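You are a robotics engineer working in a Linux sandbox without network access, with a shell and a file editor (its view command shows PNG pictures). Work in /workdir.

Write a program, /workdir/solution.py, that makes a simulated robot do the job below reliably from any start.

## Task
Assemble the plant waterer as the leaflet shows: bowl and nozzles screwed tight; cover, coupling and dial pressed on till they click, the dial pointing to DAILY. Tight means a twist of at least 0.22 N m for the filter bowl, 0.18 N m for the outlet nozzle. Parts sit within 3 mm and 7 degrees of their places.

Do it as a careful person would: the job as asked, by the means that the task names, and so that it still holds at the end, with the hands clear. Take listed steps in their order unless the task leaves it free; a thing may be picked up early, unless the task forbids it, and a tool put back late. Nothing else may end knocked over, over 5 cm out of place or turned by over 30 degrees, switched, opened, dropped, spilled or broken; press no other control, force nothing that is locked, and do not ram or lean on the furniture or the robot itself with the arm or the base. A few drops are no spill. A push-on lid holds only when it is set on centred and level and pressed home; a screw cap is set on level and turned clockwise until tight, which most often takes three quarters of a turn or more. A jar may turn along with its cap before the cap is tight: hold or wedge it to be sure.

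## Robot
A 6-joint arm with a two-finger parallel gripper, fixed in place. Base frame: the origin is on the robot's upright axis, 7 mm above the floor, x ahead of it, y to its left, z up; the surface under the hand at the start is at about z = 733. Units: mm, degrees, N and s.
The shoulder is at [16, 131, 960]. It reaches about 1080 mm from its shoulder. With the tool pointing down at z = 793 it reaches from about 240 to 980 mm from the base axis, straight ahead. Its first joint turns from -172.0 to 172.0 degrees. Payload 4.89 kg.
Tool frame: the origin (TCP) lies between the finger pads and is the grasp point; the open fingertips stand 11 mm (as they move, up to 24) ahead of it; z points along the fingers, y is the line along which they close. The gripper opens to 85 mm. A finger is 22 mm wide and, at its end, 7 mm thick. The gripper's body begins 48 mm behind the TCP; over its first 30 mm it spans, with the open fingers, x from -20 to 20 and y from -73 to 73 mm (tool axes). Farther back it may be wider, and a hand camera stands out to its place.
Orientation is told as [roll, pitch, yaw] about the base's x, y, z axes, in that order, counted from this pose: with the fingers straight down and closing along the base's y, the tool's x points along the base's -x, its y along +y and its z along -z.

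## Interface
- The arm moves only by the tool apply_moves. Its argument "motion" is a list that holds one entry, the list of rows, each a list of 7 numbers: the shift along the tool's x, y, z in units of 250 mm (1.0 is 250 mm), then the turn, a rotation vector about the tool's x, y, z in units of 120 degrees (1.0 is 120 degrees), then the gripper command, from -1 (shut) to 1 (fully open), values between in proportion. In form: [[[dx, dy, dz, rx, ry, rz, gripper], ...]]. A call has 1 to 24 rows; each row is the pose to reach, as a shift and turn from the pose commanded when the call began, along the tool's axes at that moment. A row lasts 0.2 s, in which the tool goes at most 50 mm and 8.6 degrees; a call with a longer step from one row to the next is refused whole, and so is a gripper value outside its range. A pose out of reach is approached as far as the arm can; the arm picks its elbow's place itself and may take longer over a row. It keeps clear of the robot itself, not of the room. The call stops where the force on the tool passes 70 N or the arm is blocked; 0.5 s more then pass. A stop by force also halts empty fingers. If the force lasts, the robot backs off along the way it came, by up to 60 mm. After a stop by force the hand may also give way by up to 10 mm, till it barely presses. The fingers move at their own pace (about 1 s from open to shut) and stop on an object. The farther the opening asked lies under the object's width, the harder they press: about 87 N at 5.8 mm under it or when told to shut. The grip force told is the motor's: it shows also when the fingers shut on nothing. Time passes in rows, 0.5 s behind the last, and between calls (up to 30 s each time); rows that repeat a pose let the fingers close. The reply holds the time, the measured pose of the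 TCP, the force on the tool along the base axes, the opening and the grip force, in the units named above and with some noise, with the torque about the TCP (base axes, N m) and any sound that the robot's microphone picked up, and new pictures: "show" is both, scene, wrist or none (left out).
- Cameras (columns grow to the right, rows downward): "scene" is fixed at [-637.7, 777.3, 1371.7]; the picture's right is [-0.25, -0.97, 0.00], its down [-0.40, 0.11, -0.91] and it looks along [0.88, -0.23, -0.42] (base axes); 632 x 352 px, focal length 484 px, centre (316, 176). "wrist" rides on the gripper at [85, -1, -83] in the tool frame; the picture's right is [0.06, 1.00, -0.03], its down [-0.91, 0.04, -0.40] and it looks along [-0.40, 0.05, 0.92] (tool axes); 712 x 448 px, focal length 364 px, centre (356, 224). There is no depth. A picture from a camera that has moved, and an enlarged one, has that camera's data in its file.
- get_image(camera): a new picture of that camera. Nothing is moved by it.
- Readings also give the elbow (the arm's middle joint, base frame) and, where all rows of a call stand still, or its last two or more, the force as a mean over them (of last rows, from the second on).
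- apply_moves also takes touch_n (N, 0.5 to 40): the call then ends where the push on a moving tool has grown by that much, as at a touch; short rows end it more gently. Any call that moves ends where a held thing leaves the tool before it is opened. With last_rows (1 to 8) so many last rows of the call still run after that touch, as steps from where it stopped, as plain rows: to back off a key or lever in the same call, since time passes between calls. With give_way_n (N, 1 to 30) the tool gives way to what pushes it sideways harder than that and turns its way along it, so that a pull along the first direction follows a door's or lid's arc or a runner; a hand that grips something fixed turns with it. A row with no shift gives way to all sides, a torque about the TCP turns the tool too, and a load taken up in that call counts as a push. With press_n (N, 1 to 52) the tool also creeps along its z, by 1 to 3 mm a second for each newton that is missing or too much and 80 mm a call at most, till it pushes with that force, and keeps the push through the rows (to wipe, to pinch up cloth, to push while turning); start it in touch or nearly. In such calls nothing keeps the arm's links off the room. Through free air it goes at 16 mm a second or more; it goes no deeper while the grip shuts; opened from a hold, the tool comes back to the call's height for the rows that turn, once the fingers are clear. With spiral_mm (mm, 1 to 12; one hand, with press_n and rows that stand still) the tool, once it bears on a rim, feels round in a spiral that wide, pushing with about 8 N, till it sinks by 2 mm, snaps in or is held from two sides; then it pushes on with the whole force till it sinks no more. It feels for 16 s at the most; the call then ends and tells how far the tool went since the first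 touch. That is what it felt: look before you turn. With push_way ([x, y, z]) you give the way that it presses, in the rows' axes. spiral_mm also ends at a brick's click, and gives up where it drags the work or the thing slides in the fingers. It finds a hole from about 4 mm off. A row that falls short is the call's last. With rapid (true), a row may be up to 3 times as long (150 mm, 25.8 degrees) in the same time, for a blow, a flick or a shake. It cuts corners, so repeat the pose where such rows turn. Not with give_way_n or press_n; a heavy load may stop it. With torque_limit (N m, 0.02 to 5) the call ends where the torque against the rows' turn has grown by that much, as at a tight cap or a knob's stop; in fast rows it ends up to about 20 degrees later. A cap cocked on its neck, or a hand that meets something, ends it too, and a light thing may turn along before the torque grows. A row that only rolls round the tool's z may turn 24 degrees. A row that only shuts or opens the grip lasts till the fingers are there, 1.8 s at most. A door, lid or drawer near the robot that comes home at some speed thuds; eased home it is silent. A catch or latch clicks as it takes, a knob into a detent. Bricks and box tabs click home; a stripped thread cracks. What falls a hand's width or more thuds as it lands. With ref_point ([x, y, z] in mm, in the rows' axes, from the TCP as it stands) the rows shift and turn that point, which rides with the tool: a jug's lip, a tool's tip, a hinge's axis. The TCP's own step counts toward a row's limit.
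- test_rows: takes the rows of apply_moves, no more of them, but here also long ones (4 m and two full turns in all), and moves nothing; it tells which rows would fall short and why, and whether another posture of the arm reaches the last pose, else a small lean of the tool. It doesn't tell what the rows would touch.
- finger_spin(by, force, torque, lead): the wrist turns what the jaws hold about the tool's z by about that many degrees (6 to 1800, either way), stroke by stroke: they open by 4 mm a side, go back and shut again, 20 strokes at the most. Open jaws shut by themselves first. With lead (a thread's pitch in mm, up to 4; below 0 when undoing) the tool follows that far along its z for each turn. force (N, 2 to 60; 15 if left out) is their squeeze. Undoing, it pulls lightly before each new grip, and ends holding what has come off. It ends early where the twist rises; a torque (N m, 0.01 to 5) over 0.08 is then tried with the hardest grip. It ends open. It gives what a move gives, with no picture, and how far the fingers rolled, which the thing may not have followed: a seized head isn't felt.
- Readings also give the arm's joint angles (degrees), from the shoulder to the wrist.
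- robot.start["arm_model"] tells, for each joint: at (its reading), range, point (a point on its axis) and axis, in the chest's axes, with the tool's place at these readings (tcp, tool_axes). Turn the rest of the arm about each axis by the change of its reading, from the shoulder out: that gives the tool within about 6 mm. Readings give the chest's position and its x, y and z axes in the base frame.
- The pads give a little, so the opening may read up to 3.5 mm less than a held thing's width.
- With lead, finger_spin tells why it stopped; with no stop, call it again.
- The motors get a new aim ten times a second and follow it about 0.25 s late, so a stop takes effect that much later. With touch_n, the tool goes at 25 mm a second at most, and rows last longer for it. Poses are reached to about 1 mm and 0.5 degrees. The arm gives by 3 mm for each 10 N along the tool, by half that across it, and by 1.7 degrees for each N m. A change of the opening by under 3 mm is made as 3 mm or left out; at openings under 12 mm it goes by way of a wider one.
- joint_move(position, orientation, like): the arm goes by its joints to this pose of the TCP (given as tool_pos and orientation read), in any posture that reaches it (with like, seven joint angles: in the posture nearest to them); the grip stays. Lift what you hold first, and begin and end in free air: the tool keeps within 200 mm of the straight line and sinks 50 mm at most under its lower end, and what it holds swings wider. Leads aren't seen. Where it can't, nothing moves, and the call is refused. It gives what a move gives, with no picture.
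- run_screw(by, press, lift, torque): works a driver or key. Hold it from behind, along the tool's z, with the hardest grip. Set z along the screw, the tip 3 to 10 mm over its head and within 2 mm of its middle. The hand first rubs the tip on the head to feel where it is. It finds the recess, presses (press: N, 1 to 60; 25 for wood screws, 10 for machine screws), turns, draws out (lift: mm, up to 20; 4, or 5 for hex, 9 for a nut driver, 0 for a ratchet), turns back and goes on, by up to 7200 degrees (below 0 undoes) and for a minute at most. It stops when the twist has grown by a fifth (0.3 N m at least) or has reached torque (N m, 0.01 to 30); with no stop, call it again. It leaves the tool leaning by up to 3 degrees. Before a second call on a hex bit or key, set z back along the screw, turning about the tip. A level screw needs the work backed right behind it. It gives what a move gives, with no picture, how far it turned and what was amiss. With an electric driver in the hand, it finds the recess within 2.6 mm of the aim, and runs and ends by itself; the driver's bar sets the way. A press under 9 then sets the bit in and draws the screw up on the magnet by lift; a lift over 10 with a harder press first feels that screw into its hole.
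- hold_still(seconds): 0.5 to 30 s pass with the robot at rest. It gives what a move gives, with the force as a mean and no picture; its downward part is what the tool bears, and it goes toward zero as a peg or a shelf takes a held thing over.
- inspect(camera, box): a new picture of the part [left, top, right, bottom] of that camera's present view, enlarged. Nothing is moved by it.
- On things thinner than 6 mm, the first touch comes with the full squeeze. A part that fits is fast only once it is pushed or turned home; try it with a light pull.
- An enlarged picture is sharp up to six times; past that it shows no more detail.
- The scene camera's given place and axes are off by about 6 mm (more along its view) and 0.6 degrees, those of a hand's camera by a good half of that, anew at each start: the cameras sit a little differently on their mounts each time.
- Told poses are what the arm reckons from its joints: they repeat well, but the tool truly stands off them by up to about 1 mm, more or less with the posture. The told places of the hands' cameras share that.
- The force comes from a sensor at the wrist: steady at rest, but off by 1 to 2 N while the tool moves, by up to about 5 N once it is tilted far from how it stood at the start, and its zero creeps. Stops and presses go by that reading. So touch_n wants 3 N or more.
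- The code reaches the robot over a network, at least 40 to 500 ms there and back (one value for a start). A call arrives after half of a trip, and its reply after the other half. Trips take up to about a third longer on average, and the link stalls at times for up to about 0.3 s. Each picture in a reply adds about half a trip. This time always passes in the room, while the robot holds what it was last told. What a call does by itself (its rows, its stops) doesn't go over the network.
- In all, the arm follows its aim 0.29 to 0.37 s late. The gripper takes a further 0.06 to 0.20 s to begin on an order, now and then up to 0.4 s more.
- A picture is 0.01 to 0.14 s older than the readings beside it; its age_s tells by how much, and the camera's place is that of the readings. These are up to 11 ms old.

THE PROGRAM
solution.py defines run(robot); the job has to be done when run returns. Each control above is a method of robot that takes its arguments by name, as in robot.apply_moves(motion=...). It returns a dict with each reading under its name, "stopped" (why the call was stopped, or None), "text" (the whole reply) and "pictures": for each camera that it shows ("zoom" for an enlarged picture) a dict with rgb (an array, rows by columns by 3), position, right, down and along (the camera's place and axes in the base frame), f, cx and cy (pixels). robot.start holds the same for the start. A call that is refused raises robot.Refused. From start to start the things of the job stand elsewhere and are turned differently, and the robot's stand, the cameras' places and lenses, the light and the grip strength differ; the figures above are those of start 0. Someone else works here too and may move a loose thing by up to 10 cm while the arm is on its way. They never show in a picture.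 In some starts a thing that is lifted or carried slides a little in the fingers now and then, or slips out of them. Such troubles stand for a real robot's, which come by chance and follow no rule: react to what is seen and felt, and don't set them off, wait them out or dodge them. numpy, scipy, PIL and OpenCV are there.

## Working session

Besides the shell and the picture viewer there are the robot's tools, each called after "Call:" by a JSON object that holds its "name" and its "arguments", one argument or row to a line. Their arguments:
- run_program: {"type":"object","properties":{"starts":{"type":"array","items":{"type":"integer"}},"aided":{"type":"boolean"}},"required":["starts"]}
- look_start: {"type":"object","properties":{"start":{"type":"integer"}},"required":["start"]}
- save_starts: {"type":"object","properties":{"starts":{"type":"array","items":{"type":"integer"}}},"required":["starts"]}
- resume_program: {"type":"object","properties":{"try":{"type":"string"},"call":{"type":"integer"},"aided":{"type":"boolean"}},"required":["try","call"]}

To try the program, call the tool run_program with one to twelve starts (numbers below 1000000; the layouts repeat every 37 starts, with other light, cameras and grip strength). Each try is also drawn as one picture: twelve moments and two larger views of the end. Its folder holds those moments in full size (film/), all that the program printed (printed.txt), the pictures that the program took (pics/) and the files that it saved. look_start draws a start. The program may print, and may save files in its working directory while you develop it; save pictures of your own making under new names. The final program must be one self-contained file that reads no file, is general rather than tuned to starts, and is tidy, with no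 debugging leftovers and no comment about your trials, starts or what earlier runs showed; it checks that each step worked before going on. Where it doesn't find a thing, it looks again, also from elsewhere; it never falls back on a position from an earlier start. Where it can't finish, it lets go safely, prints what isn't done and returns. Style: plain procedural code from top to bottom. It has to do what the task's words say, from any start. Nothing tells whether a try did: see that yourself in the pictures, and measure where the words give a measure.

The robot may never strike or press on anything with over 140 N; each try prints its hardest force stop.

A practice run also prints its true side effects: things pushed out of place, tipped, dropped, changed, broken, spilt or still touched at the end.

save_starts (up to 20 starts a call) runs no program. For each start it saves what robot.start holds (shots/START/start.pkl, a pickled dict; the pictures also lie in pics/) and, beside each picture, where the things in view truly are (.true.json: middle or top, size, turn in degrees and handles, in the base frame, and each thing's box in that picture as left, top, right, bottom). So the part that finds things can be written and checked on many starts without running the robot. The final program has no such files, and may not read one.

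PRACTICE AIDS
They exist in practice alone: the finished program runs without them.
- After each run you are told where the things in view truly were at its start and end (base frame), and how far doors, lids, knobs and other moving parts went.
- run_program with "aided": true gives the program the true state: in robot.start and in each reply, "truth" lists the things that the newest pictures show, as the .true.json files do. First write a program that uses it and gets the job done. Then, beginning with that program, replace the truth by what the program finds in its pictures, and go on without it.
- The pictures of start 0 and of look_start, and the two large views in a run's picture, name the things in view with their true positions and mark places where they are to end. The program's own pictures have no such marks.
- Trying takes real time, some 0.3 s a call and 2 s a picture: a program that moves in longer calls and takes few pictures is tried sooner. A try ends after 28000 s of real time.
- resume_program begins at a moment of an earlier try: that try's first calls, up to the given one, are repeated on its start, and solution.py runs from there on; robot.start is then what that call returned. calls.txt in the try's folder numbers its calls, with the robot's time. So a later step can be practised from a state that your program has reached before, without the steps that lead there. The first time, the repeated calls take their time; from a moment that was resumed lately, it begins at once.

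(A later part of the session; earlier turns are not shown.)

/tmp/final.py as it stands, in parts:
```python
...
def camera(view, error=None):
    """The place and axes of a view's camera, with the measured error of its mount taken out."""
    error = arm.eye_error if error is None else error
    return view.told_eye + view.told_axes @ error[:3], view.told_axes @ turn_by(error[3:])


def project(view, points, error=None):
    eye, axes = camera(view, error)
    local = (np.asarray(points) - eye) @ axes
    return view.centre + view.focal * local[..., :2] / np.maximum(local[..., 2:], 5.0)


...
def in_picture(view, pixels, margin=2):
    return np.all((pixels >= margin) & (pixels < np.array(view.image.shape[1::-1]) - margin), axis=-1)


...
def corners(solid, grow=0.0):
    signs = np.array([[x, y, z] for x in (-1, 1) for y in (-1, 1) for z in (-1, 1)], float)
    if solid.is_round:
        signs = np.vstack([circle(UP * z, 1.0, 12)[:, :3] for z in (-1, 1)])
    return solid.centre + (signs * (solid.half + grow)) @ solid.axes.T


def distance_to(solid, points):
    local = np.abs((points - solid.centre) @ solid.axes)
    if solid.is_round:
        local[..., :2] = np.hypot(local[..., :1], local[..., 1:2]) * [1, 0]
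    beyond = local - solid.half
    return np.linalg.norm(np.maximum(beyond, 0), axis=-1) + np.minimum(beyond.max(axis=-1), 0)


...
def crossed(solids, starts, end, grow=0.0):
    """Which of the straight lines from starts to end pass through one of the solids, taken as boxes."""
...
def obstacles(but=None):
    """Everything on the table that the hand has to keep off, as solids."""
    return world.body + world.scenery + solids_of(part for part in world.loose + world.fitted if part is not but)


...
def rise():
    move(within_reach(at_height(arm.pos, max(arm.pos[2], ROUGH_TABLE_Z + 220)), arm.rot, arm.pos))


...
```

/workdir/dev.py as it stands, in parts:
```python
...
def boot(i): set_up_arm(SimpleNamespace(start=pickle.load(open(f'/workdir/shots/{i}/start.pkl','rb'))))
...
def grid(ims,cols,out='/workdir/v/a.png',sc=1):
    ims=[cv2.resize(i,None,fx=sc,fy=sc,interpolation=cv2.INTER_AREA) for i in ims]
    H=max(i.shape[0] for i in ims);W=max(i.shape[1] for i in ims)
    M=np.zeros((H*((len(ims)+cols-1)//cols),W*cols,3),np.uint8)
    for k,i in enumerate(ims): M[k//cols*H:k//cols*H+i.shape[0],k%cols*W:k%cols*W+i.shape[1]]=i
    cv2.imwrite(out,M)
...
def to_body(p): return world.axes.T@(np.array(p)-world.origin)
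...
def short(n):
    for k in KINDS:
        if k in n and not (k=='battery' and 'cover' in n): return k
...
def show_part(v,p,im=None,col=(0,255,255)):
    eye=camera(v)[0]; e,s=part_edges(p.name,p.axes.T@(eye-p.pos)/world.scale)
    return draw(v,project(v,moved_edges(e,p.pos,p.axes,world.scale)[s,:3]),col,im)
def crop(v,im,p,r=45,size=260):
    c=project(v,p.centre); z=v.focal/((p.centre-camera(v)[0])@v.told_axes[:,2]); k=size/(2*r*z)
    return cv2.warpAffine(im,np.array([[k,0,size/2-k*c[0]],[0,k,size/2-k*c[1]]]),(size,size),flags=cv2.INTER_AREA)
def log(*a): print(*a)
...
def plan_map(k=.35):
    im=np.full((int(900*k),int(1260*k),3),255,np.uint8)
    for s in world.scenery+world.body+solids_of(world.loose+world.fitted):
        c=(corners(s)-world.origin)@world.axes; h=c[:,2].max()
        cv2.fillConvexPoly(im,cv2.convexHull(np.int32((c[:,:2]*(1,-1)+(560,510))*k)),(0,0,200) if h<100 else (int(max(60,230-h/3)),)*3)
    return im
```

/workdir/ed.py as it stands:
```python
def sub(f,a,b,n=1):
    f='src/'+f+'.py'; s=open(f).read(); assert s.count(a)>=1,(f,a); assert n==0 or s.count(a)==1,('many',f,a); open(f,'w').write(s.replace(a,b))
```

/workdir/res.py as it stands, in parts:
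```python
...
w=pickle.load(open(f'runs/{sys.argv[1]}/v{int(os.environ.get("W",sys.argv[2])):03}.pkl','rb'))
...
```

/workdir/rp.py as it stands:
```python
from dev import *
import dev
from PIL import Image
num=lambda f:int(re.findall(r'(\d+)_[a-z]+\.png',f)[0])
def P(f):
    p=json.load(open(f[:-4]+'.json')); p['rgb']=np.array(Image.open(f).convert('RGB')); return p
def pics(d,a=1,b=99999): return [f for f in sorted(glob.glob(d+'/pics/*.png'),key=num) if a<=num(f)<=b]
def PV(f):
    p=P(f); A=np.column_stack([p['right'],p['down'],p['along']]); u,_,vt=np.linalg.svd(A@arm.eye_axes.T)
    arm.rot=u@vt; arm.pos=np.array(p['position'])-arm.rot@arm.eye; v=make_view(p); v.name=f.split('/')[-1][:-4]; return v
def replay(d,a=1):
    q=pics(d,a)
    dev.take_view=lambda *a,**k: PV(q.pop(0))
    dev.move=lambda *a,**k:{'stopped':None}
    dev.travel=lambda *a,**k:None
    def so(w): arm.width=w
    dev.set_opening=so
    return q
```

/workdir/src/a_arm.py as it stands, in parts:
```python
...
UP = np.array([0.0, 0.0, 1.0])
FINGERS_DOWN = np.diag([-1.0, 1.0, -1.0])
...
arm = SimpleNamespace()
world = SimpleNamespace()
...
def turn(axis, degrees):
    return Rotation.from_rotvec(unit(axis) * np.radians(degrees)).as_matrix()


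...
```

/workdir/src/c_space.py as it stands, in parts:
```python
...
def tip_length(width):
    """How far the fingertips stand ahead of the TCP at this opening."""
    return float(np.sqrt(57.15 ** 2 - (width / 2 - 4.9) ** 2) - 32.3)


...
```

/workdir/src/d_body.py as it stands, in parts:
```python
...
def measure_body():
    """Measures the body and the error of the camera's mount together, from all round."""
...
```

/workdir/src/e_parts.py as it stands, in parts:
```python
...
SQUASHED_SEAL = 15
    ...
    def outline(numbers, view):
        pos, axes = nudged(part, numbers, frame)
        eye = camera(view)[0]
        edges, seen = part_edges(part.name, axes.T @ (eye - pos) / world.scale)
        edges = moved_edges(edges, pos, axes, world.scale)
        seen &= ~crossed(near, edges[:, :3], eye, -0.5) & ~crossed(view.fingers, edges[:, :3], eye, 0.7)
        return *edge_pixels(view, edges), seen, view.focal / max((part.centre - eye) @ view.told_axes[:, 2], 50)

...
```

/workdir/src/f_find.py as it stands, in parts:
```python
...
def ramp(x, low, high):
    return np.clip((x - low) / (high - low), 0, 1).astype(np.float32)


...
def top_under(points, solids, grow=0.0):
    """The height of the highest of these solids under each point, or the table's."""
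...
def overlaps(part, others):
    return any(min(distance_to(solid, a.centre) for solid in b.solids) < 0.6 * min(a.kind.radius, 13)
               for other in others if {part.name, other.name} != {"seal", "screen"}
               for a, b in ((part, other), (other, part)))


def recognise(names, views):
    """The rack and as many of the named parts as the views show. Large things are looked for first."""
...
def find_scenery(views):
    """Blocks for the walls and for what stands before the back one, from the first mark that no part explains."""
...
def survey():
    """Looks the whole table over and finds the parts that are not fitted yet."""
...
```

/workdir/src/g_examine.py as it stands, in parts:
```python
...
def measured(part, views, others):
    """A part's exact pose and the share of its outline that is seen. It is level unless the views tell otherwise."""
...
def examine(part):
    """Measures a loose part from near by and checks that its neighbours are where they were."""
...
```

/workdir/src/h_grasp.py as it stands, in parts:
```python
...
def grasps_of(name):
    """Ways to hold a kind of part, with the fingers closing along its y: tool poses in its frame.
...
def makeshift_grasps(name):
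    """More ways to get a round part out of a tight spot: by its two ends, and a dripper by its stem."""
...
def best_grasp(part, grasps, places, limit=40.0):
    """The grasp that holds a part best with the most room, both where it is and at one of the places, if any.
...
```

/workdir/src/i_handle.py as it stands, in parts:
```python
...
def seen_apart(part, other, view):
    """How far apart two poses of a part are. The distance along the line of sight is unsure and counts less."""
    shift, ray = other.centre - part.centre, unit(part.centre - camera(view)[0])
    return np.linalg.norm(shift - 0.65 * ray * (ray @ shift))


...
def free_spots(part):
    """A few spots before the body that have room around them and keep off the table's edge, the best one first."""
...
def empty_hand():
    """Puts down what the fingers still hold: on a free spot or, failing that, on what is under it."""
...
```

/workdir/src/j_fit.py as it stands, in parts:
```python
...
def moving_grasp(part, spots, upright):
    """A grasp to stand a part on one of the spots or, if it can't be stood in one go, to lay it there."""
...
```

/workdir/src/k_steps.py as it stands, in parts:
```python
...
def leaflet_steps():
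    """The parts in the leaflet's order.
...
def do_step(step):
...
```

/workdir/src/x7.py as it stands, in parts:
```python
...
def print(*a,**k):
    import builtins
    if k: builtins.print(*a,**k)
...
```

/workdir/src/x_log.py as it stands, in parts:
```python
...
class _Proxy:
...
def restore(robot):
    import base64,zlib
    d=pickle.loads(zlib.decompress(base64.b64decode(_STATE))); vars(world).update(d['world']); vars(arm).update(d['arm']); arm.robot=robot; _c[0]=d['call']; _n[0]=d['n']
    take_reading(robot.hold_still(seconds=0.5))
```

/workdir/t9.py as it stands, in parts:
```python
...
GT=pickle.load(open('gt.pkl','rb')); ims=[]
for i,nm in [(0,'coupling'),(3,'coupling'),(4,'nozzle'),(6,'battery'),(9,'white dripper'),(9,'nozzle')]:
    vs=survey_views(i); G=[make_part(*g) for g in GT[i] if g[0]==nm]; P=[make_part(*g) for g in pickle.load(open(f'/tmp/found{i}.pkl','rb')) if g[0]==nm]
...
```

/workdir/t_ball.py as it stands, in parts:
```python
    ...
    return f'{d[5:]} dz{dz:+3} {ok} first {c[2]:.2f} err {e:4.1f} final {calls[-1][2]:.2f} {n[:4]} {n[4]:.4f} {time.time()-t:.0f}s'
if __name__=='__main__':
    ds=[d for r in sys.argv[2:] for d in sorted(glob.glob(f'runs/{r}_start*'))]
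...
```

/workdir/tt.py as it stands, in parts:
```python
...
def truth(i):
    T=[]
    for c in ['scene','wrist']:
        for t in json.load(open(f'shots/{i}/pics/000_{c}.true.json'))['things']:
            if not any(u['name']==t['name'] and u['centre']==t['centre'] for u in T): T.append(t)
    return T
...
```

View /workdir/v/a.png

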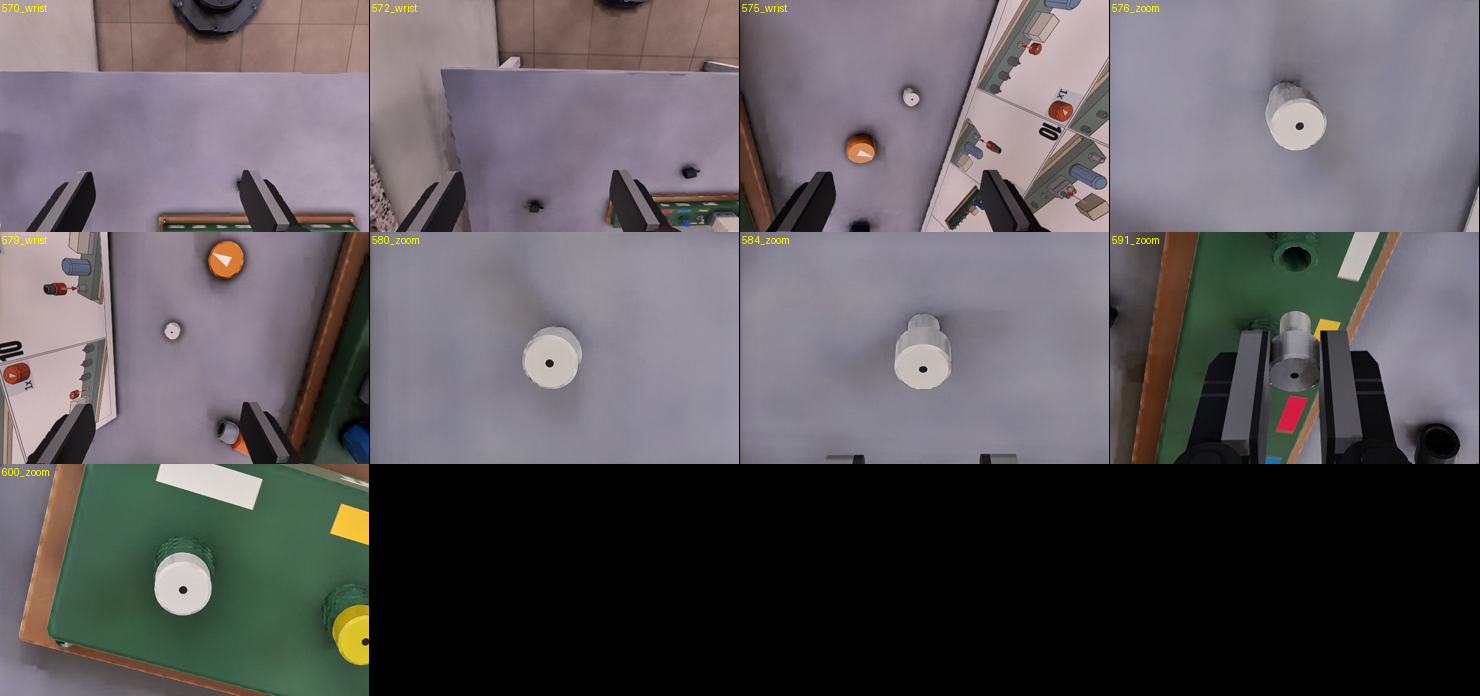

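```bash
cd /workdir && cat > t_s.py <<'E'
from rp import *
def first_survey(d):
    i=int(d.split('start')[1]); boot(i); q=replay(d)
    world.loose, world.fitted, world.scenery, world.steps, world.failed_grasps, world.surveys = [], [], [], [], [], 0
    measure_body(); world.steps=leaflet_steps(); arm.width=85; vs=[]; grasps_of.cache_clear(); makeshift_grasps.cache_clear()
    while 'wrist' in q[0] and 'wrist' in q[1]: vs.append(PV(q.pop(0)))
    world.loose=recognise([s.name for s in world.steps],vs); world.scenery=find_scenery(vs)
    return vs
if __name__=='__main__':
  for d in sys.argv[1:]:
    vs=first_survey(d); i=int(d.split('start')[1])
    T=[t for c in('scene','wrist') for t in (lambda j:j if isinstance(j,list) else j['things'])(json.load(open(f'shots/{i}/pics/000_{c}.true.json')))]
    out=[]
    for p in world.loose:
        e=min([np.linalg.norm(np.array(t['centre'])-p.centre) for t in T if short(t['name'])==p.name],default=-1)
        if e>8 or p.match<.45: out.append(f'{p.name} m{p.match:.2f} err{e:.0f} {p.centre.round()} body{to_body(p.centre).round()}')
    print(d,len(world.loose),out,flush=True)
    if len(sys.argv)==2:
        p=[p for p in world.loose if p.name=='white dripper'][0]
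        grid([crop(v,show_part(v,p),p,70) for v in vs if in_picture(v,project(v,p.centre))]+[plan_map(.25)],4)
E
python t_s.py runs/033_start28; sed -n 1,58p src/f_find.py; sed -n 68,243p src/f_find.py
```

```text
leaflet 86 -110 315 248 -0.064


# ---------------------------------------------------------------- finding the parts

def silhouette(view, solid, grow=0.0):
    return cv2.convexHull(project(view, corners(solid, grow)).astype(np.float32))[:, 0]


def paint(canvas, outline, value):
    cv2.fillConvexPoly(canvas, np.round(8 * np.clip(outline, -3e4, 3e4)).astype(np.int32), value, shift=3)


def covered(view, solids, grow=0.0):
    """Which pixels show one of these solids."""
    canvas = np.zeros(view.image.shape[:2], np.uint8)
    for solid in solids:
        if (solid.centre - view.told_eye) @ view.told_axes[:, 2] > 0:
            paint(canvas, silhouette(view, solid, grow), 1)
    return canvas > 0


def against_table(view):
    """The logarithm of each pixel's colour over that of the bare table near it."""
    tones = np.log(cv2.GaussianBlur(view.image, (0, 0), 0.7) + 10)
    rows, columns = np.indices(tones.shape[:2])
    spots = (on_level(view, np.stack([columns, rows], axis=-1), world.table) - world.origin) @ world.axes
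    bare = np.all((spots[..., :2] > TABLE[0]) & (spots[..., :2] < TABLE[1] - (0, 260)), axis=-1)
    bare &= ~covered(view, view.fingers + world.body, 5)
    if bare.mean() > 0.15:
        world.table_tone = np.median(tones[bare], axis=0)
    tones = tones - world.table_tone
    bare = (np.ptp(tones, axis=2) < 0.16) & (np.abs(tones[..., 1] + 0.05) < 0.35) & ~covered(view, view.fingers, 1)
    weight = bare.astype(np.float32)
    return tones - cv2.blur(tones * weight[..., None], (91, 91)) / (cv2.blur(weight, (91, 91))[..., None] + 0.02)


def ramp(x, low, high):
    return np.clip((x - low) / (high - low), 0, 1).astype(np.float32)


def colour_maps(view):
    """For each colour, how well each pixel has it, from 0 to 255."""
    if not hasattr(view, "maps"):
        tones = against_table(view)
        red, green, blue = np.moveaxis(tones, 2, 0)
        tint = red - (green + blue) / 2 + 0.866j * (green - blue)
        strength, hue, light = np.abs(tint), np.angle(tint, deg=True), tones.max(axis=2)
        maps = {name: ramp(np.abs(wrapped(hue - middle)), spread + 12, spread) * ramp(strength, weak, strong)
                for name, middle, spread, weak, strong in (
                    ("blue", -147, 22, 0.2, 0.55), ("slate", -140, 25, 0.04, 0.13), ("red", 3, 19, 0.35, 0.9),
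                    ("orange", 29, 14, 0.4, 1.1), ("yellow", 54, 10, 0.3, 0.7), ("wood", 36, 18, 0.15, 0.35))}
        maps["black"] = ramp(light, -0.45, -0.9) * ramp(strength, 0.45, 0.25)
        maps["white"] = ramp(light, 0.05, 0.45) * ramp(strength, 0.35, 0.2)
        maps["grey"] = ramp(strength, 0.4, 0.2) * ramp(np.abs(light) + 2 * strength, 0, 0.3) - maps["black"]
        view.maps = {name: np.uint8(255 * np.maximum(shares, 0)) for name, shares in maps.items()}
    return view.maps


def likeness(view, part, others, shifts):
    """How well a part's colours fill its outline in a view, and not its surroundings, for each shift of it."""
    eye = camera(view)[0]
    depth = (part.centre - eye) @ view.told_axes[:, 2]
    shapes = [(silhouette(view, solid), solid.colour)
              for solid in sorted(part.solids, key=lambda solid: -distance_to(solid, eye))
              if not crossed(others, solid.centre[None] + 4 * UP, eye, -1)[0]]
    for *spot, radius in part.kind.holes:
        middle = part.pos + world.scale * part.axes @ spot
        if (eye - middle) @ part.axes[:, 2] * (1 if spot[2] else -1) > 0:
            rim = circle(middle, radius * world.scale, 12, part.axes)[:, :3]
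            shapes.append((project(view, rim), "gap" if part.name == "seal" else "black"))
    if part.name == "dial" and (eye - part.centre) @ part.axes[:, 2] > 0:
        arrow = circle(2 * part.centre - part.pos, 4.5, 12, part.axes)[:, :3]
        shapes.append((project(view, arrow), "white"))
    if not shapes:
        return np.zeros(len(shifts))
    band = int(np.clip(4 * view.focal / depth, 3, 8))
    points = np.vstack([outline for outline, _ in shapes])
    corner = np.floor(points.min(axis=0)) - band - 2
    canvas = np.zeros((points.max(axis=0) - corner + band + 4).astype(int)[::-1], np.uint8)
    names = ["gap"] + [colour for _, colour in shapes]
    for outline, colour in shapes:
        paint(canvas, outline - corner, names.index(colour))
    around = cv2.distanceTransform((canvas == 0).astype(np.uint8), cv2.DIST_L2, 3)
    around = (around > 0) & (around < band + 0.5)
    moves = project(view, part.centre + shifts) - project(view, part.centre)
    pad = int(np.abs(moves).max()) + 1
    size = np.array(canvas.shape[::-1]) + 2 * pad
    areas = {colour: canvas == names.index(colour) for colour in set(names) - {"gap", None}}
    total, match = sum(area.sum() for area in areas.values()) + 1, np.zeros((2 * pad + 1, 2 * pad + 1), np.float32)
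    for colour, area in areas.items():
        pattern = (area - around * area.sum() / around.sum()) / total
        patch = cv2.getRectSubPix(colour_maps(view)[colour], size, corner - pad + (size - 1) / 2) / 255
        match += cv2.matchTemplate(np.float32(patch), np.float32(pattern), cv2.TM_CCORR)
    return sample(match, (moves + pad)[None])[0]


def grain_map(view):
    """The direction of the edges at each pixel, as a vector at twice their angle that is short where they are weak."""
    if not hasattr(view, "grain"):
        tones = cv2.GaussianBlur(np.log(view.image + 25), (0, 0), 0.7)
        dy, dx = np.gradient(tones, axis=(0, 1))
        xx, yy, xy = (cv2.GaussianBlur(np.sum(term, axis=2), (0, 0), 0.6) for term in (dx * dx, dy * dy, dx * dy))
        view.grain = np.dstack([xx - yy, 2 * xy]) / (xx + yy + cv2.blur(xx + yy, (9, 9)) + 0.002)[..., None]
    return view.grain


def sharpness(view, part, others, shifts):
    """How well a part's edges lie on edges in a view, for each shift of it."""
    eye = camera(view)[0]
    edges, seen = part_edges(part.name, part.axes.T @ (eye - part.pos) / world.scale)
    edges = moved_edges(edges[seen], part.pos, part.axes, world.scale)
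    edges = edges[~crossed(others, edges[:, :3], eye, -0.5)]
    if not len(edges):
        return np.zeros(len(shifts))
    pixels, normals = edge_pixels(view, edges)
    nx, ny = normals.T
    moves = project(view, part.centre + shifts) - project(view, part.centre)
    grain = sample(grain_map(view), moves[:, None] + pixels)
    return np.sum(grain * np.column_stack([nx * nx - ny * ny, 2 * nx * ny]), axis=(1, 2)) / (len(edges) + 5)


def best_shift(part, views, others, reach):
    """The part, shifted by up to reach to where it matches the views best, and that match.

    Over a long reach the colours alone count, over a short one the edges too.
    """
    steps = np.linspace(-reach, reach, 15)
    shifts = ball_grid(steps, steps, (0,))[:, :3]
    views = [view for view in views if in_sight(view, part, others)]
    match = sum((likeness(view, part, others, shifts) for view in views), np.zeros(len(shifts)))
    if reach < 10:
        match = match / 2 + sum(sharpness(view, part, others, shifts) for view in views)
    return make_part(part.name, part.pos + shifts[match.argmax()], part.axes), match.max() / (len(views) + 0.15)


def best_of(tries, count):
    return sorted(tries, key=lambda one: -one[1])[:count]


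def lowest_point(part):
    return min(solid.centre[2] - solid.half[2] * abs(solid.axes[2, 2])
               - np.linalg.norm(solid.half[:2] * solid.axes[2, :2], 1 + solid.is_round) for solid in part.solids)


def resting(name, spot, axes):
    """A part with its centre over a spot and its lowest point at the spot's height."""
    part = make_part(name, np.zeros(3), axes)
    return make_part(name, spot - at_height(part.centre, lowest_point(part)), axes)


def ways_to_rest(name):
    on_side, over = turn((0, 1, 0), 90), turn((0, 1, 0), 180)
    if name == "rack":
        return [turn(UP, yaw) for yaw in range(0, 360, 10)]
    if name == "cover":
        return [turn(UP, yaw) @ axes for yaw in range(0, 180, 15) for axes in (np.eye(3), on_side)]
    if name == "seal":
        return [np.eye(3)] + [turn(level(yaw), tilt) for yaw in range(0, 360, 30) for tilt in (18, 38, 64, 90)]
    lying = [turn(UP, yaw) @ on_side for yaw in range(0, 360, 20)]
    return [np.eye(3)] + [over] * (name not in ("nozzle", "screen")) + lying


def table_grid(step):
    xs, ys = np.meshgrid(*(np.arange(low, high, step) for low, high in (TABLE + [(10, 0), (-20, -40)]).T))
    return world.origin + np.stack([xs, ys, 0 * xs], axis=-1) @ world.axes.T


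def top_under(points, solids, grow=0.0):
    """The height of the highest of these solids under each point, or the table's."""
    top = np.full(points.shape[:-1], world.table)
    for solid in solids:
        over = distance_to(solid, points * (1, 1, 0) + solid.centre * UP) < grow
        top[over] = np.maximum(top[over], corners(solid)[:, 2].max())
    return top


def supports(parts):
    """The solids on which a part can come to rest: the body, with its bowl and cover, and a rack among these parts."""
    return (world.body + solids_of(part for part in world.fitted if part.name in ("bowl", "cover"))
            + solids_of(part for part in parts if part.name == "rack"))


def likely_spots(name, views, grid):
    """The spots of a grid over which the views agree best on a patch of a part's colour and size, best first."""
    kind = KINDS[name]
    points = grid + UP * min(kind.height / 2 + 6, 22, kind.height)
    size = max(kind.radius, kind.radius / 2 + kind.height / 4) * world.scale
    total, seen = np.zeros(grid.shape[:2], np.float32), np.full(grid.shape[:2], 0.5, np.float32)
    for view in views:
        colours = sum(np.float32(colour_maps(view)[colour]) for colour in set(kind.colours) - {None, "grey"})
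        width = 2 * size * view.focal / (view.told_eye[2] - world.table)
        patches = cv2.blur(colours, (int(width) | 1,) * 2) - 1.3 * cv2.blur(colours, (int(2.2 * width) | 1,) * 2)
        pixels = project(view, points)
        free = in_picture(view, pixels) * sample(1 - covered(view, view.fingers, 1).astype(np.float32), pixels)
        total += free * sample(np.maximum(patches, 0), pixels)
        seen += free
    total = cv2.blur(total / seen, (3, 3))
    for _ in range(25):
        spot = grid[np.unravel_index(total.argmax(), total.shape)]
        total[np.linalg.norm((grid - spot)[..., :2], axis=-1) < size + 8] = 0
        yield spot


def match_near(name, spot, views, ground, parts):
    """The pose near a spot in which a kind of part matches the views best, and that match."""
    near = [solid for solid in ground + solids_of(parts) if distance_to(solid, spot + 60 * UP) < 95]
    levels = {world.table}
    if name != "rack":
        levels |= {float(top_under(spot[None], [solid], 12)[0]) for solid in ground if solid.colour}
    tries = [best_shift(resting(name, at_height(spot, z), axes), views, near, 14 + KINDS[name].radius / 3)
             for z in sorted(levels) for axes in ways_to_rest(name)]
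    guesses = [part for part, match in best_of(tries, 18) if match > 0.05]
    guesses += [part for part in world.loose if part.name == name and np.linalg.norm((part.centre - spot)[:2]) < 1]
    tries = [best_shift(part, views, near, 6) for part in guesses]
    if not tries:
        return None, 0.0
    tries = [best_shift(make_part(name, *nudged(part, np.array([0, 0, 0, 0, 0, yaw]))), views, near, 3)
             for part, _ in best_of(tries, 2) for yaw in (-10, -5, 0, 5, 10)]
    return best_of([(part, match * (not overlaps(part, parts))) for part, match in tries], 1)[0]


def overlaps(part, others):
    return any(min(distance_to(solid, a.centre) for solid in b.solids) < 0.6 * min(a.kind.radius, 13)
               for other in others if {part.name, other.name} != {"seal", "screen"}
               for a, b in ((part, other), (other, part)))


def recognise(names, views):
    """The rack and as many of the named parts as the views show. Large things are looked for first."""
    grid, ground, racks, parts = table_grid(4), supports([]), [], []
    for name in sorted({"rack", *names}, key=lambda name: (-KINDS[name].radius * KINDS[name].height ** 0.8, name)):
        wanted, found = max(1, names.count(name)), []
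        spots = [rack.pos + world.scale * rack.axes @ spot for rack in racks for spot in RACK_PLACES.get(name, ())]
        spots += [part.centre for part in world.loose if part.name == name]Traceback (most recent call last):
  File "/workdir/t_s.py", line 16, in <module>
    if e>8 or p.match<.45: out.append(f'{p.name} m{p.match:.2f} err{e:.0f} {p.centre.round()} body{to_body(p.centre).round()}')
              ^^^^^^^
AttributeError: 'types.SimpleNamespace' object has no attribute 'match'
```

View /workdir/v/a.png

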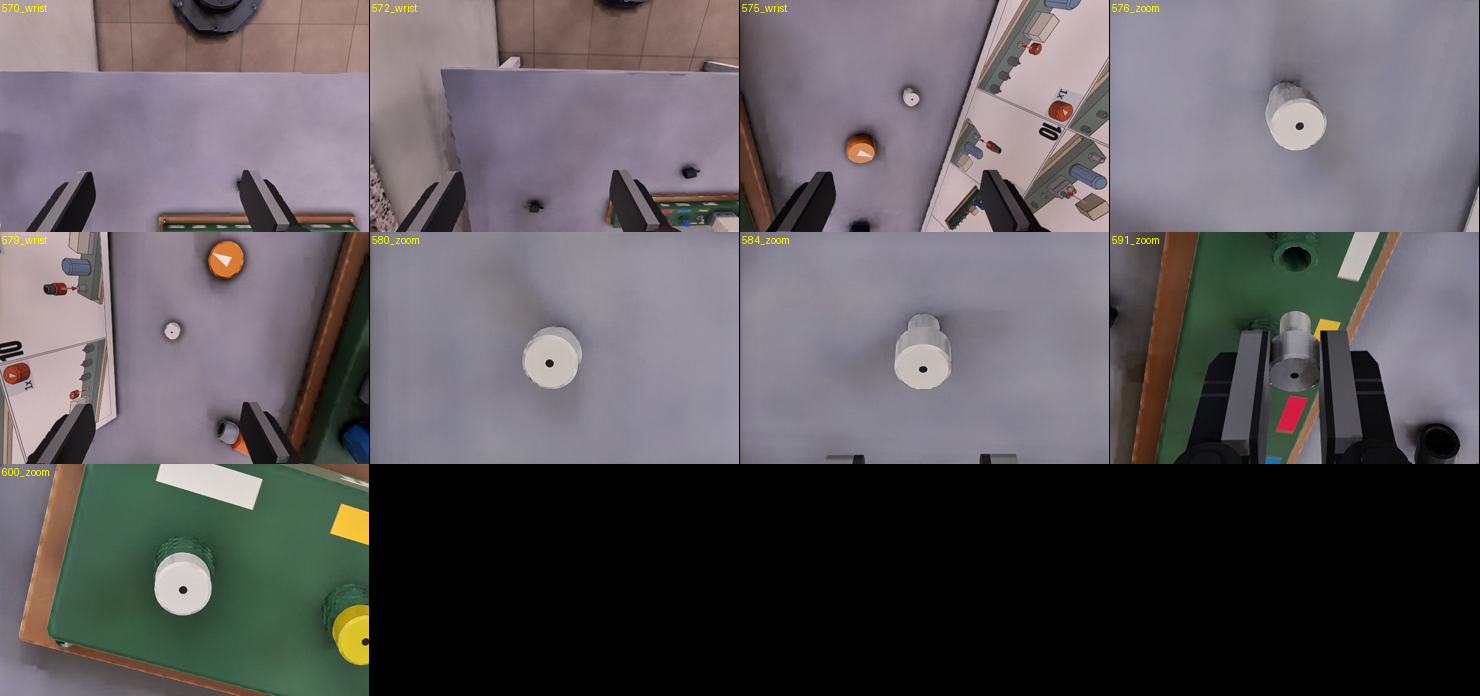

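```bash
cd /workdir && sed -i 's/    for p in world.loose:/    for p in world.loose[1:]:/' t_s.py && python t_s.py runs/033_start28 && python t_s.py runs/033_start2[45679] runs/034_start3* | grep -v leaflet
```

```text
leaflet 86 -110 315 248 -0.064
runs/033_start28 17 ['white dripper m0.55 err256 [1249.  -11.  741.] body[ 46. 442.   7.]']
runs/033_start24 17 []
runs/033_start25 17 []
runs/033_start26 17 []
runs/033_start27 17 []
runs/033_start29 17 []
runs/034_start30 14 ['nozzle m0.45 err6 [803. 265. 757.] body[430.  52.  13.]', 'nozzle m0.42 err9 [613. 485. 757.] body[141.  82.  13.]', 'battery m0.42 err329 [520. 420. 789.] body[118. -29.  44.]', 'battery m0.37 err411 [592. 354. 781.] body[215. -27.  37.]', 'red dripper m0.46 err278 [521. 938. 752.] body[-235.  350.    7.]']
runs/034_start31 17 []
runs/034_start32 17 []
runs/034_start33 17 []
runs/034_start34 17 []
runs/034_start35 17 []
```

View /workdir/v/a.png

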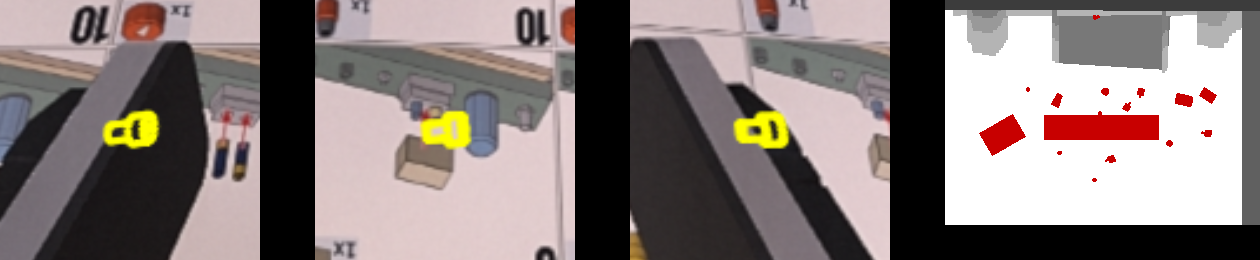

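```bash
cd /workdir && python - <<'E'
from ed import sub
sub('f_find','''            enough = 0.52 if top_under(spot[None], world.scenery)[0] > world.table else 0.27
            if match > enough and not overlaps(part, [other for other, better in found if better > match]):
''','''            if match < (0.52 if top_under(spot[None], world.scenery)[0] > world.table else 0.27):
                continue
            match -= 0.12 * ramp((spot - world.origin) @ world.axes[:, 1], 240, 320)
            if not overlaps(part, [other for other, better in found if better > match]):
''')
sub('f_find','''    """The rack and as many of the named parts as the views show. Large things are looked for first."""
''','''    """The rack and as many of the named parts as the views show.

    Large things are looked for first. A match counts less at the back, where the leaflet shows likenesses of them.
    """
''')
sub('g_examine','''def two_viewpoints(part):''','''def hidden_share(part, eye):
    """How much of a part the things near it hide from a camera."""
    near = [solid for solid in obstacles(but=part) if 0 < distance_to(solid, part.centre) < 150]
    return np.mean(crossed(near, np.vstack([corners(solid, -1) for solid in part.solids]), eye, -1))


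def two_viewpoints(part):''')
sub('g_examine','''    near = [solid for solid in obstacles(but=part) if 0 < distance_to(solid, part.centre) < 150]
    skin = np.vstack([corners(solid, -1) for solid in part.solids])
''','')
sub('g_examine','np.mean(crossed(near, skin, part.centre - 200 * ray, -1))','hidden_share(part, part.centre - 200 * ray)')
sub('i_handle','    if share < 0.3 or seen_apart(part, seen, view) > 2.2:','    if hidden_share(part, camera(view)[0]) < 0.7 and (share < 0.3 or seen_apart(part, seen, view) > 2.2):')
E
python t_s.py runs/033_start28
cat > t_31.py <<'E'
from t_s import *
d='runs/034_start31'; first_survey(d); q=pics(d,124,171); vs=[PV(f) for f in q if 'wrist' in f]; print(len(vs))
world.loose=recognise([s.name for s in world.steps],vs); world.scenery=find_scenery(vs)
for a in (172,207,341,396):
    replay(d,a); p=[p for p in world.loose if p.name=='seal'][0]; p=examine(p)
    rack=world.loose[0]; print(p.centre,(p.centre-rack.pos)@rack.axes,p.axes[:,2]@rack.axes)
    t=time.time(); g=best_grasp(p,grasps_of('seal')+makeshift_grasps('seal'),None); print('any',g and (g[0].width,(p.axes@g[0].rot)[2]),time.time()-t)
    if g:
        m=moving_grasp(p,free_spots(p),True); print(m and m[0].info,time.time()-t)
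    if a==172: pickle.dump((vars(world),p,arm.eye_error),open('/tmp/s31.pkl','wb'))
E
python t_31.py; grep -n '"rack"' -A6 src/e_parts.py | head -30; grep -n "SQUASHED_SEAL =" src/*.py;  grep -n '"seal":' src/e_parts.py
```

```text
leaflet 86 -110 315 248 -0.064
runs/033_start28 17 []
leaflet 80 -200 200 266 -0.137
15
leaflet 79 -195 195 266 -0.135
examine seal m0.74 sh0.88 [ 0.68  0.78 -0.24] z 6.1 tilt 36
[275.76 654.15 764.35] [35.73 31.17 19.63] [-0.58 -0.    0.81]
any None 7.90502405166626
  neighbour battery 0.09
28:    "rack": square_kind([((-80, 80), (-55, 55), (0, 6)), ((-80, 80), (-55, 0), (6, 17.5)),
29-                         ((-80, 5), (15, 55), (6, 26)), ((40, 54), (5, 55), (6, 18.5)),
30-                         ((40, 54), (16, 44), (18.5, 24.5))], "wood",
31-                        holes=[(x, -30, 17.5, 5) for x in (-60, -20, 20, 60)] + [(x, 35, 26, 8) for x in (-60, -15)]),
32-    "seal": round_kind([(21, 0), (21, 4.3, "black"), (20.3, 5, "black")], (-4.5, 5), -12, (16.3, 16.7)),
33-    "screen": round_kind([(12.5, 0), *((12.5, z, "slate") for z in (5, 22.5, 27.5, 45, 50))], (0, 50), 20, (9.5, 9.5)),
34-    "bowl": round_kind([(21, 0), (21, 62, "blue"), (16, 68, "blue")], (0, 62), 36, (17, 0)),
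src/e_parts.py:46:SQUASHED_SEAL = 15
32:    "seal": round_kind([(21, 0), (21, 4.3, "black"), (20.3, 5, "black")], (-4.5, 5), -12, (16.3, 16.7)),
47:RACK_PLACES = {"seal": [(47, 30, 18)], "battery": [(-60, 35, 6), (-15, 35, 6)]}Traceback (most recent call last):
  File "/workdir/t_31.py", line 5, in <module>
    replay(d,a); p=[p for p in world.loose if p.name=='seal'][0]; p=examine(p)
                                                                    ~~~~~~~^^^
  File "/workdir/src/g_examine.py", line 116, in examine
    raise Setback(f"the {other.name} is not where it was")
dev.Setback: the battery is not where it was
```

```bash
cd /workdir && cat > t_31b.py <<'E'
from rp import *
boot(31); w,p0,arm.eye_error=pickle.load(open('/tmp/s31.pkl','rb')); vars(world).update(w); dev.log=lambda *a:None
rack=world.loose[0]; world.loose=[q for q in world.loose if q.name!='seal']
def extra(xs,leans,depths):
    W=2*SQUASHED_SEAL*world.scale; out=[]
    for x,lean,depth,flip in product(xs,leans,depths,(0,180)):
        rot=turn((0,1,0),lean)@FINGERS_DOWN@turn(UP,flip)
        out.append(SimpleNamespace(pos=2.5*world.scale*UP+rot@(x,0,depth-tip_length(W)),rot=rot,width=W,lean=90,hold=5))
    return out
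for a in (173,342,397):
    vs=[PV(f) for f in pics('runs/034_start31',a,a+6) if 'zoom' in f]; p,s=measured(p0,vs,obstacles())
    print(a,(p.centre-rack.pos)@rack.axes,p.axes[:,2]@rack.axes,s)
    g=best_grasp(p,grasps_of('seal'),None)
    if g: print('  old',rack.axes.T@p.axes@g[0].rot[:,2],rack.axes.T@p.axes@g[0].rot[:,1],g[0].rot.T@(g[0].pos-2.5*UP)+(0,0,tip_length(g[0].width)))
    if a==173:
      for x in (0,3,5,8):
        print('  x',x,[(lean,depth) for lean in (0,20,40,60,80) for depth in (1,3,6) if best_grasp(p,extra((x,-x),(lean,),(depth,)),None)])
E
python t_31b.py; grep -n "def hand_shape" -A42 src/c_space.py | cut -d- -f2-
```

```text
173 [35.73 31.17 19.62] [-0.58 -0.    0.81] 0.8832335329341318
  x 0 []
  x 3 []
  x 5 []
  x 8 [(20, 1), (40, 1), (60, 1), (60, 3), (80, 1), (80, 6)]
342 [35.71 31.32 19.67] [-0.58 -0.    0.81] 0.9047619047619048
397 [35.55 31.4  19.95] [-0.59 -0.    0.81] 0.8982035928143712
70:def hand_shape(width, play):
    """The fingers, as they open from width by play on each side, and the rest of the hand, as balls."""
    out, tip = width / 2 + play, tip_length(width)
    finger = np.vstack([
        ball_grid(np.linspace(-11, 11, 7), (out, out + 7), tip - np.array([0, 4, 8, 14, 22, 30, 38])),
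        ball_grid(np.linspace(-11, 11, 7), (out - play,), (tip,)),
        ball_grid((-7.5, 0, 7.5), (out + 13.3,), tip - np.array([6.5, 12, 18, 26, 34, 41]))])
    links = [ball_grid((-7, 7), (out + 7, out + 16), (tip - 47,), 8)]
    for share in np.linspace(0, 1, 5):
        y, z = (1 - share) * np.array([out + 24, tip - 52]) + share * np.array([56 + out / 6, -68 - out / 2])
        links.append(ball_grid((-12, 0, 12), (y,), (z,), 9))
    links = np.vstack(links + [ball_grid((0,), (0, 20), (-70, -88), 23), ball_grid((-47,), (10,), (-89, -115), 9)])
    lens = placed(ball_grid((-9, 9), (-9, 9), (-5, -23), 8), arm.eye + arm.eye_axes @ arm.eye_error[:3], arm.eye_axes)
    mirror = [1, -1, 1, 1]
    return (np.vstack([finger, finger * mirror]),
            np.vstack([links, links * mirror, ball_grid((0,), (0,), (-118, -145, -175, -205), 42), lens]))


def placed(balls, pos, rot):
    return np.column_stack([pos + balls[:, :3] @ rot.T, balls[:, 3]])


def arm_balls(pos, rot, joints):
    """The wrist and the forearm as balls."""
    pivot, bearing, axis = wrist_axes(pos, rot[:, 2])
    knuckle = pivot + arm.wrist * axis
    end = knuckle - arm.side * level(bearing + 90)
    elbow = arm.upper * turn(level(bearing + 90), joints[1]) @ UP
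    spots = [pivot, pivot - 25 * rot[:, 2], (pivot + knuckle) / 2, knuckle + 20 * axis, (knuckle + end) / 2]
    spots += [end + share * (elbow - end) for share in np.linspace(0, 1, 7)]
    return np.column_stack([arm.root + spots, np.full(len(spots), 52.0)])


def finger_blocks(pos, rot, width):
    out, tip = width / 2, tip_length(width)
    return [block(pos, rot, (-x, x), (side * out, side * (out + y)), (tip - back, tip - front))
            for side in (-1, 1) for x, y, back, front in ((11, 7, 38, 0), (7.5, 13.3, 45, 6), (15, 14, 50, 36),
                                                          (20, 34, 110, 43), (20, 60, 110, 68))]


def solids_of(parts):
    return [solid for part in parts for solid in part.solids]
```

```bash
cd /workdir && python - <<'E'
from ed import sub
sub('h_grasp','''    """More ways to get a round part out of a tight spot: by its two ends, and a dripper by its stem."""''','''    """More ways to get a round part out of a tight spot: by its ends, a dripper by its stem, the seal off centre."""''')
sub('h_grasp','''2 * kind.outline[0, 0]))
''','''2 * kind.outline[0, 0]))
        if name == "seal" and depth > 0:
            rots = [turn((0, 1, 0), lean) @ FINGERS_DOWN @ turn(UP, flip) for lean in (20, 40, 60, 80)]
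            holds += [(kind.height / 2, x, depth, rot, 2 * SQUASHED_SEAL) for x in (-8, 8) for rot in rots]
''')
E
cat > t_31c.py <<'E'
from rp import *
boot(31); w,p0,arm.eye_error=pickle.load(open('/tmp/s31.pkl','rb')); vars(world).update(w); dev.log=lambda *a:None
rack=world.loose[0]; world.loose=[q for q in world.loose if q.name!='seal']
for a in (173,342,397):
    vs=[PV(f) for f in pics('runs/034_start31',a,a+6) if 'zoom' in f]; p,s=measured(p0,vs,obstacles())
    t=time.time(); g=moving_grasp(p,free_spots(p),True); print(a,g and g[0].info,time.time()-t)
    if g: print('  ',rack.axes.T@p.axes@g[0].rot[:,2],rack.axes.T@p.axes@g[0].rot[:,1],g[0].rot.T@(g[0].pos-2.5*UP)+(0,0,tip_length(g[0].width)))
E
python t_31c.py; cat mk.sh; cat src/x_base.py src/x_log.py; sed -n 100,122p runs/034_start31/calls.txt
```

```text
173 lean90 hold4 w28 play8 c21.0+6.9+0.0 roll-0 16.312079668045044
   [-0.7  -0.   -0.72] [-0.  1. -0.] [ 7.88 -0.    6.02]
342 lean90 hold4 w28 play8 c21.0+6.6+0.0 roll-0 16.237987279891968
   [-0.7  -0.   -0.72] [-0.  1. -0.] [ 7.88 -0.    6.02]
397 lean90 hold4 w28 play8 c21.0+5.4+0.0 roll0 16.86264419555664
   [-0.69 -0.   -0.72] [-0.  1. -0.] [7.88 0.   6.02]
cd /workdir; cat src/[a-w]_*.py src/x_log.py "$@" > solution.py; python -c "import solution"
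import pickle, os
import numpy as np
import cv2
from scipy.spatial.transform import Rotation as Rot
R0=np.diag([-1.,1.,-1.])
class S: pass
def unit(v):
    v=np.asarray(v,float); return v/np.linalg.norm(v)
def rot(axis,deg): return Rot.from_rotvec(unit(axis)*np.radians(deg)).as_matrix()
def note(r):
    S.r=r
    if 'tool_pos' in r:
        S.p=np.array(r['tool_pos'],float); S.R=Rot.from_euler('xyz',r['orientation'],degrees=True).as_matrix()@R0
    return r
def begin(robot):
    S.robot=robot; note(robot.start); S.g=1.0; S.n=0
def rows_to(p,R,g,step=45,astep=8):
    d=S.R.T@(np.array(p,float)-S.p); w=np.degrees(Rot.from_matrix(S.R.T@R).as_rotvec())
    n=max(1,int(np.ceil(max(np.linalg.norm(d)/step,np.linalg.norm(w)/astep))))
    return [list(d*k/n/250)+list(w*k/n/120)+[g] for k in range(1,n+1)]
def go(p,R=None,width=None,step=45,astep=8,**kw):
    if R is None: R=S.R
    if width is not None: S.g=width/42.5-1
    while True:
        rows=rows_to(p,R,S.g,step,astep)
        r=note(S.robot.apply_moves(motion=[[[float(x) for x in q] for q in rows[:24]]],**kw))
        if len(rows)<=24 or r['stopped']: return r
def keep(name,pic):
    pic=dict(pic); pic['tool_p']=S.p; pic['tool_R']=S.R; pic['width']=S.r.get('gripper_width')
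    pickle.dump(pic,open(f'{name}.pkl','wb')); cv2.imwrite(f'{name}.png',pic['rgb'][:,:,::-1])
    return pic
def snap(name,cam='wrist'):
    r=S.robot.get_image(camera=cam); return keep(name,r['pictures'][cam])
def zoom(name,box,cam='wrist'):
    r=S.robot.inspect(camera=cam,box=[int(b) for b in box]); return keep(name,r['pictures']['zoom'])
def proj(pic,P):
    d=np.asarray(P,float)-pic['position']; z=d@pic['along']
    return np.stack([pic['cx']+pic['f']*(d@pic['right'])/z,pic['cy']+pic['f']*(d@pic['down'])/z],-1)
def Rdown(yaw,pitch=0): return rot([0,0,1],yaw)@rot([0,1,0],pitch)@R0
def cam_tool():
    st=S.robot.start; w=st['pictures']['wrist']
    R=Rot.from_euler('xyz',st['orientation'],degrees=True).as_matrix()@R0
    return R.T@(w['position']-np.array(st['tool_pos'])), R.T@np.stack([w['right'],w['down'],w['along']],1), w['f']
def cur_cam():
    c,A,f=cam_tool(); A=S.R@A
    return dict(position=S.p+S.R@c,right=A[:,0],down=A[:,1],along=A[:,2],f=f,cx=356.,cy=224.)
def aim(P,yaw,pitch,dist,v=200):
    c,A,f=cam_tool(); R=Rdown(yaw,pitch)
    d=unit(R@A@np.array([0,(v-224)/f,1]))
    return go(np.array(P)-d*dist-R@c,R)
def zat(name,P,w):
    cam=cur_cam(); u,v=proj(cam,P); z=(np.array(P)-cam['position'])@cam['along']
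    h=max(w*cam['f']/z,712/6)/2
    u=np.clip(u,h,712-h); v=np.clip(v,h*.63,448-h*.63)
    return zoom(name,[u-h,v-h*.629,u+h,v+h*.629])

import pickle, time
np.set_printoptions(precision=1,suppress=True,linewidth=170,floatmode='fixed',sign=' ')
_tv=take_view
_n=[0]
def take_view(point=None,span=None):
    v=_tv(point,span); _n[0]+=1; v.name=f'v{_n[0]:03}'
    d=dict(rgb=v.image.astype(np.uint8),f=v.focal,cx=v.centre[0]+.5,cy=v.centre[1]+.5,position=v.told_eye,right=v.told_axes[:,0],down=v.told_axes[:,1],along=v.told_axes[:,2],tool_p=arm.pos,tool_R=arm.rot,width=arm.width,
       world=dict(vars(world)),load=arm.load,eye_error=arm.eye_error,point=point,span=span,call=_c[0],arm={k:x for k,x in vars(arm).items() if k!='robot'})
    pickle.dump(d,open(v.name+'.pkl','wb')); return v
def log(*a):
    with open('log.txt','a') as f: print(f'{_n[0]}c{_c[0]}',*[str(x).replace('  ',' ').replace('[ ','[') if isinstance(x,np.ndarray) else x for x in a],file=f)
def extra(r):
    return ' | '.join(l for l in r['text'].split('\n') if l.split(':')[0] not in ('t','tool_pos','orientation','contact_force','torque','gripper_width','grip_force','joint angles','elbow','chest position','chest axes',"joints allow a turn about the tool's z of"))
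def sound(r): return ' '.join(l for l in r['text'].split('\n') if 'sound' in l or 'click' in l or 'heard' in l)
_c=[0]
class _Proxy:
    def __init__(s,r): s.r=r; s.start=r.start; s.Refused=r.Refused
    def __getattr__(s,n):
        f=getattr(s.r,n)
        def g(**k):
            _c[0]+=1; r=f(**k)
            with open('trace.txt','a') as o: print(_c[0],n,{a:b for a,b in k.items() if a not in('motion','camera','box')} or '',len(k['motion'][0]) if 'motion' in k else '',*([r['tool_pos'],r['orientation'],r['contact_force'],r['torque'],r['gripper_width'],r['grip_force'],extra(r)] if 'tool_pos' in r else []),file=o)
            return r
        return g
_run=run
def run(robot):
    t=time.time(); _run(_Proxy(robot)); log('END wall',round(time.time()-t),'cpu',round(time.process_time()))
def restore(robot):
    import base64,zlib
    d=pickle.loads(zlib.decompress(base64.b64decode(_STATE))); vars(world).update(d['world']); vars(arm).update(d['arm']); arm.robot=robot; _c[0]=d['call']; _n[0]=d['n']
    take_reading(robot.hold_still(seconds=0.5))
100 201.4 s inspect
101 204.4 s apply_moves
102 206.4 s apply_moves
103 208.3 s apply_moves
104 213.6 s apply_moves
105 213.7 s get_image
106 215.2 s apply_moves
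107 217.1 s apply_moves
108 217.3 s get_image
109 219.8 s apply_moves
110 219.9 s get_image
111 222.4 s apply_moves
112 222.5 s get_image
113 224.6 s apply_moves
114 226.0 s apply_moves
115 226.2 s get_image
116 227.8 s apply_moves
117 230.1 s apply_moves
118 230.3 s get_image
119 232.7 s apply_moves
120 232.9 s get_image
121 235.4 s apply_moves
122 235.5 s get_image
```

```bash
cd /workdir && cat res.py; cat > mk31.py <<'E'
from rp import *
import base64,zlib,os
boot(31); w,p0,arm.eye_error=pickle.load(open('/tmp/s31.pkl','rb')); w['surveys']=1
d=dict(world=w,arm={k:x for k,x in vars(arm).items() if k!='robot'},call=101,n=100)
open('src/x9.py','w').write(f'''
_STATE={base64.b64encode(zlib.compress(pickle.dumps(d)))!r}
def run(robot):
    restore(_Proxy(robot))
    for _ in range(3):
        try:
            empty_hand(); rise(); survey(); do_step(world.steps[0]); print('seal done'); break
        except Setback as e: print('Setback',e); log('SETBACK',e)
    raise SystemError('practice ends here')
''')
E
python mk31.py && sh mk.sh src/x9.py
```

```text
# res.py rundir view [file with _run]  -> builds solution.py for resume_program
import sys,pickle,base64,zlib,os
from types import SimpleNamespace
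p=pickle.load(open(f'runs/{sys.argv[1]}/v{int(sys.argv[2]):03}.pkl','rb'))
w=pickle.load(open(f'runs/{sys.argv[1]}/v{int(os.environ.get("W",sys.argv[2])):03}.pkl','rb'))
d=dict(world=w['world'],arm=p['arm'],call=p.get('call',0)+int(os.environ.get('OFF',0)),n=int(sys.argv[2]))
open('/tmp/state.py','w').write('\n_STATE='+repr(base64.b64encode(zlib.compress(pickle.dumps(d))))+'\n')
os.system('sh mk.sh /tmp/state.py '+' '.join(sys.argv[3:])); print('call',d['call'])
```

Call:
{"name": "resume_program", "arguments": {
  "try": "034_start31",
  "call": 101
}}

```text
start 31: the program crashed; ended at 512 s after 136 calls; force stops 0; side effects: none; picture: runs/036_start31/film.png
truly, at the start (base frame, mm): filter seal middle [282.0, 653.0, 765.0], turned 138.0 degrees; filter screen middle [607.0, 481.0, 768.0], turned -2.0 degrees; timer battery middle [223.0, 482.0, 769.0], turned 169.0 degrees; timer battery middle [210.0, 720.0, 774.0], turned -1.0 degrees; blue dripper middle [494.0, 507.0, 755.0], turned -24.0 degrees; red dripper middle [458.0, 561.0, 755.0], turned -85.0 degrees; yellow dripper middle [398.0, 771.0, 755.0], turned -44.0 degrees; white dripper middle [343.0, 572.0, 755.0], turned 99.0 degrees; filter bowl middle [679.0, 375.0, 765.0], turned 152.0 degrees; battery cover middle [846.0, 146.0, 762.0], turned -50.0 degrees; timer dial middle [468.0, 610.0, 753.0], turned -42.0 degrees; hose coupling middle [463.0, 220.0, 759.0], turned 161.0 degrees; outlet nozzle middle [602.0, 406.0, 757.0], turned -43.0 degrees; outlet nozzle middle [577.0, 535.0, 757.0], turned -60.0 degrees; outlet nozzle middle [668.0, 169.0, 757.0], turned -59.0 degrees; outlet nozzle middle [961.0, 209.0, 757.0], turned -80.0 degrees
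truly, at the end (base frame, mm): filter seal middle [410.0, 497.0, 783.0], turned -148.0 degrees; filter screen middle [607.0, 481.0, 768.0], turned -2.0 degrees; timer battery middle [223.0, 482.0, 769.0], turned 169.0 degrees; timer battery middle [204.0, 715.0, 774.0], turned 1.0 degrees; blue dripper middle [494.0, 507.0, 755.0], turned -24.0 degrees; red dripper middle [458.0, 561.0, 755.0], turned -85.0 degrees; yellow dripper middle [398.0, 771.0, 755.0], turned -44.0 degrees; white dripper middle [343.0, 572.0, 755.0], turned 99.0 degrees; filter bowl middle [679.0, 375.0, 765.0], turned 152.0 degrees; battery cover middle [846.0, 146.0, 762.0], turned -50.0 degrees; timer dial middle [468.0, 610.0, 753.0], turned -42.0 degrees; hose coupling middle [463.0, 220.0, 759.0], turned 161.0 degrees; outlet nozzle middle [602.0, 406.0, 757.0], turned -43.0 degrees; outlet nozzle middle [577.0, 535.0, 757.0], turned -60.0 degrees; outlet nozzle middle [668.0, 169.0, 757.0], turned -59.0 degrees; outlet nozzle middle [961.0, 209.0, 757.0], turned -80.0 degrees
seal done
Traceback (most recent call last):
  File "solution.py", line 2050, in run
    raise SystemError('practice ends here')
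SystemError: practice ends here
```

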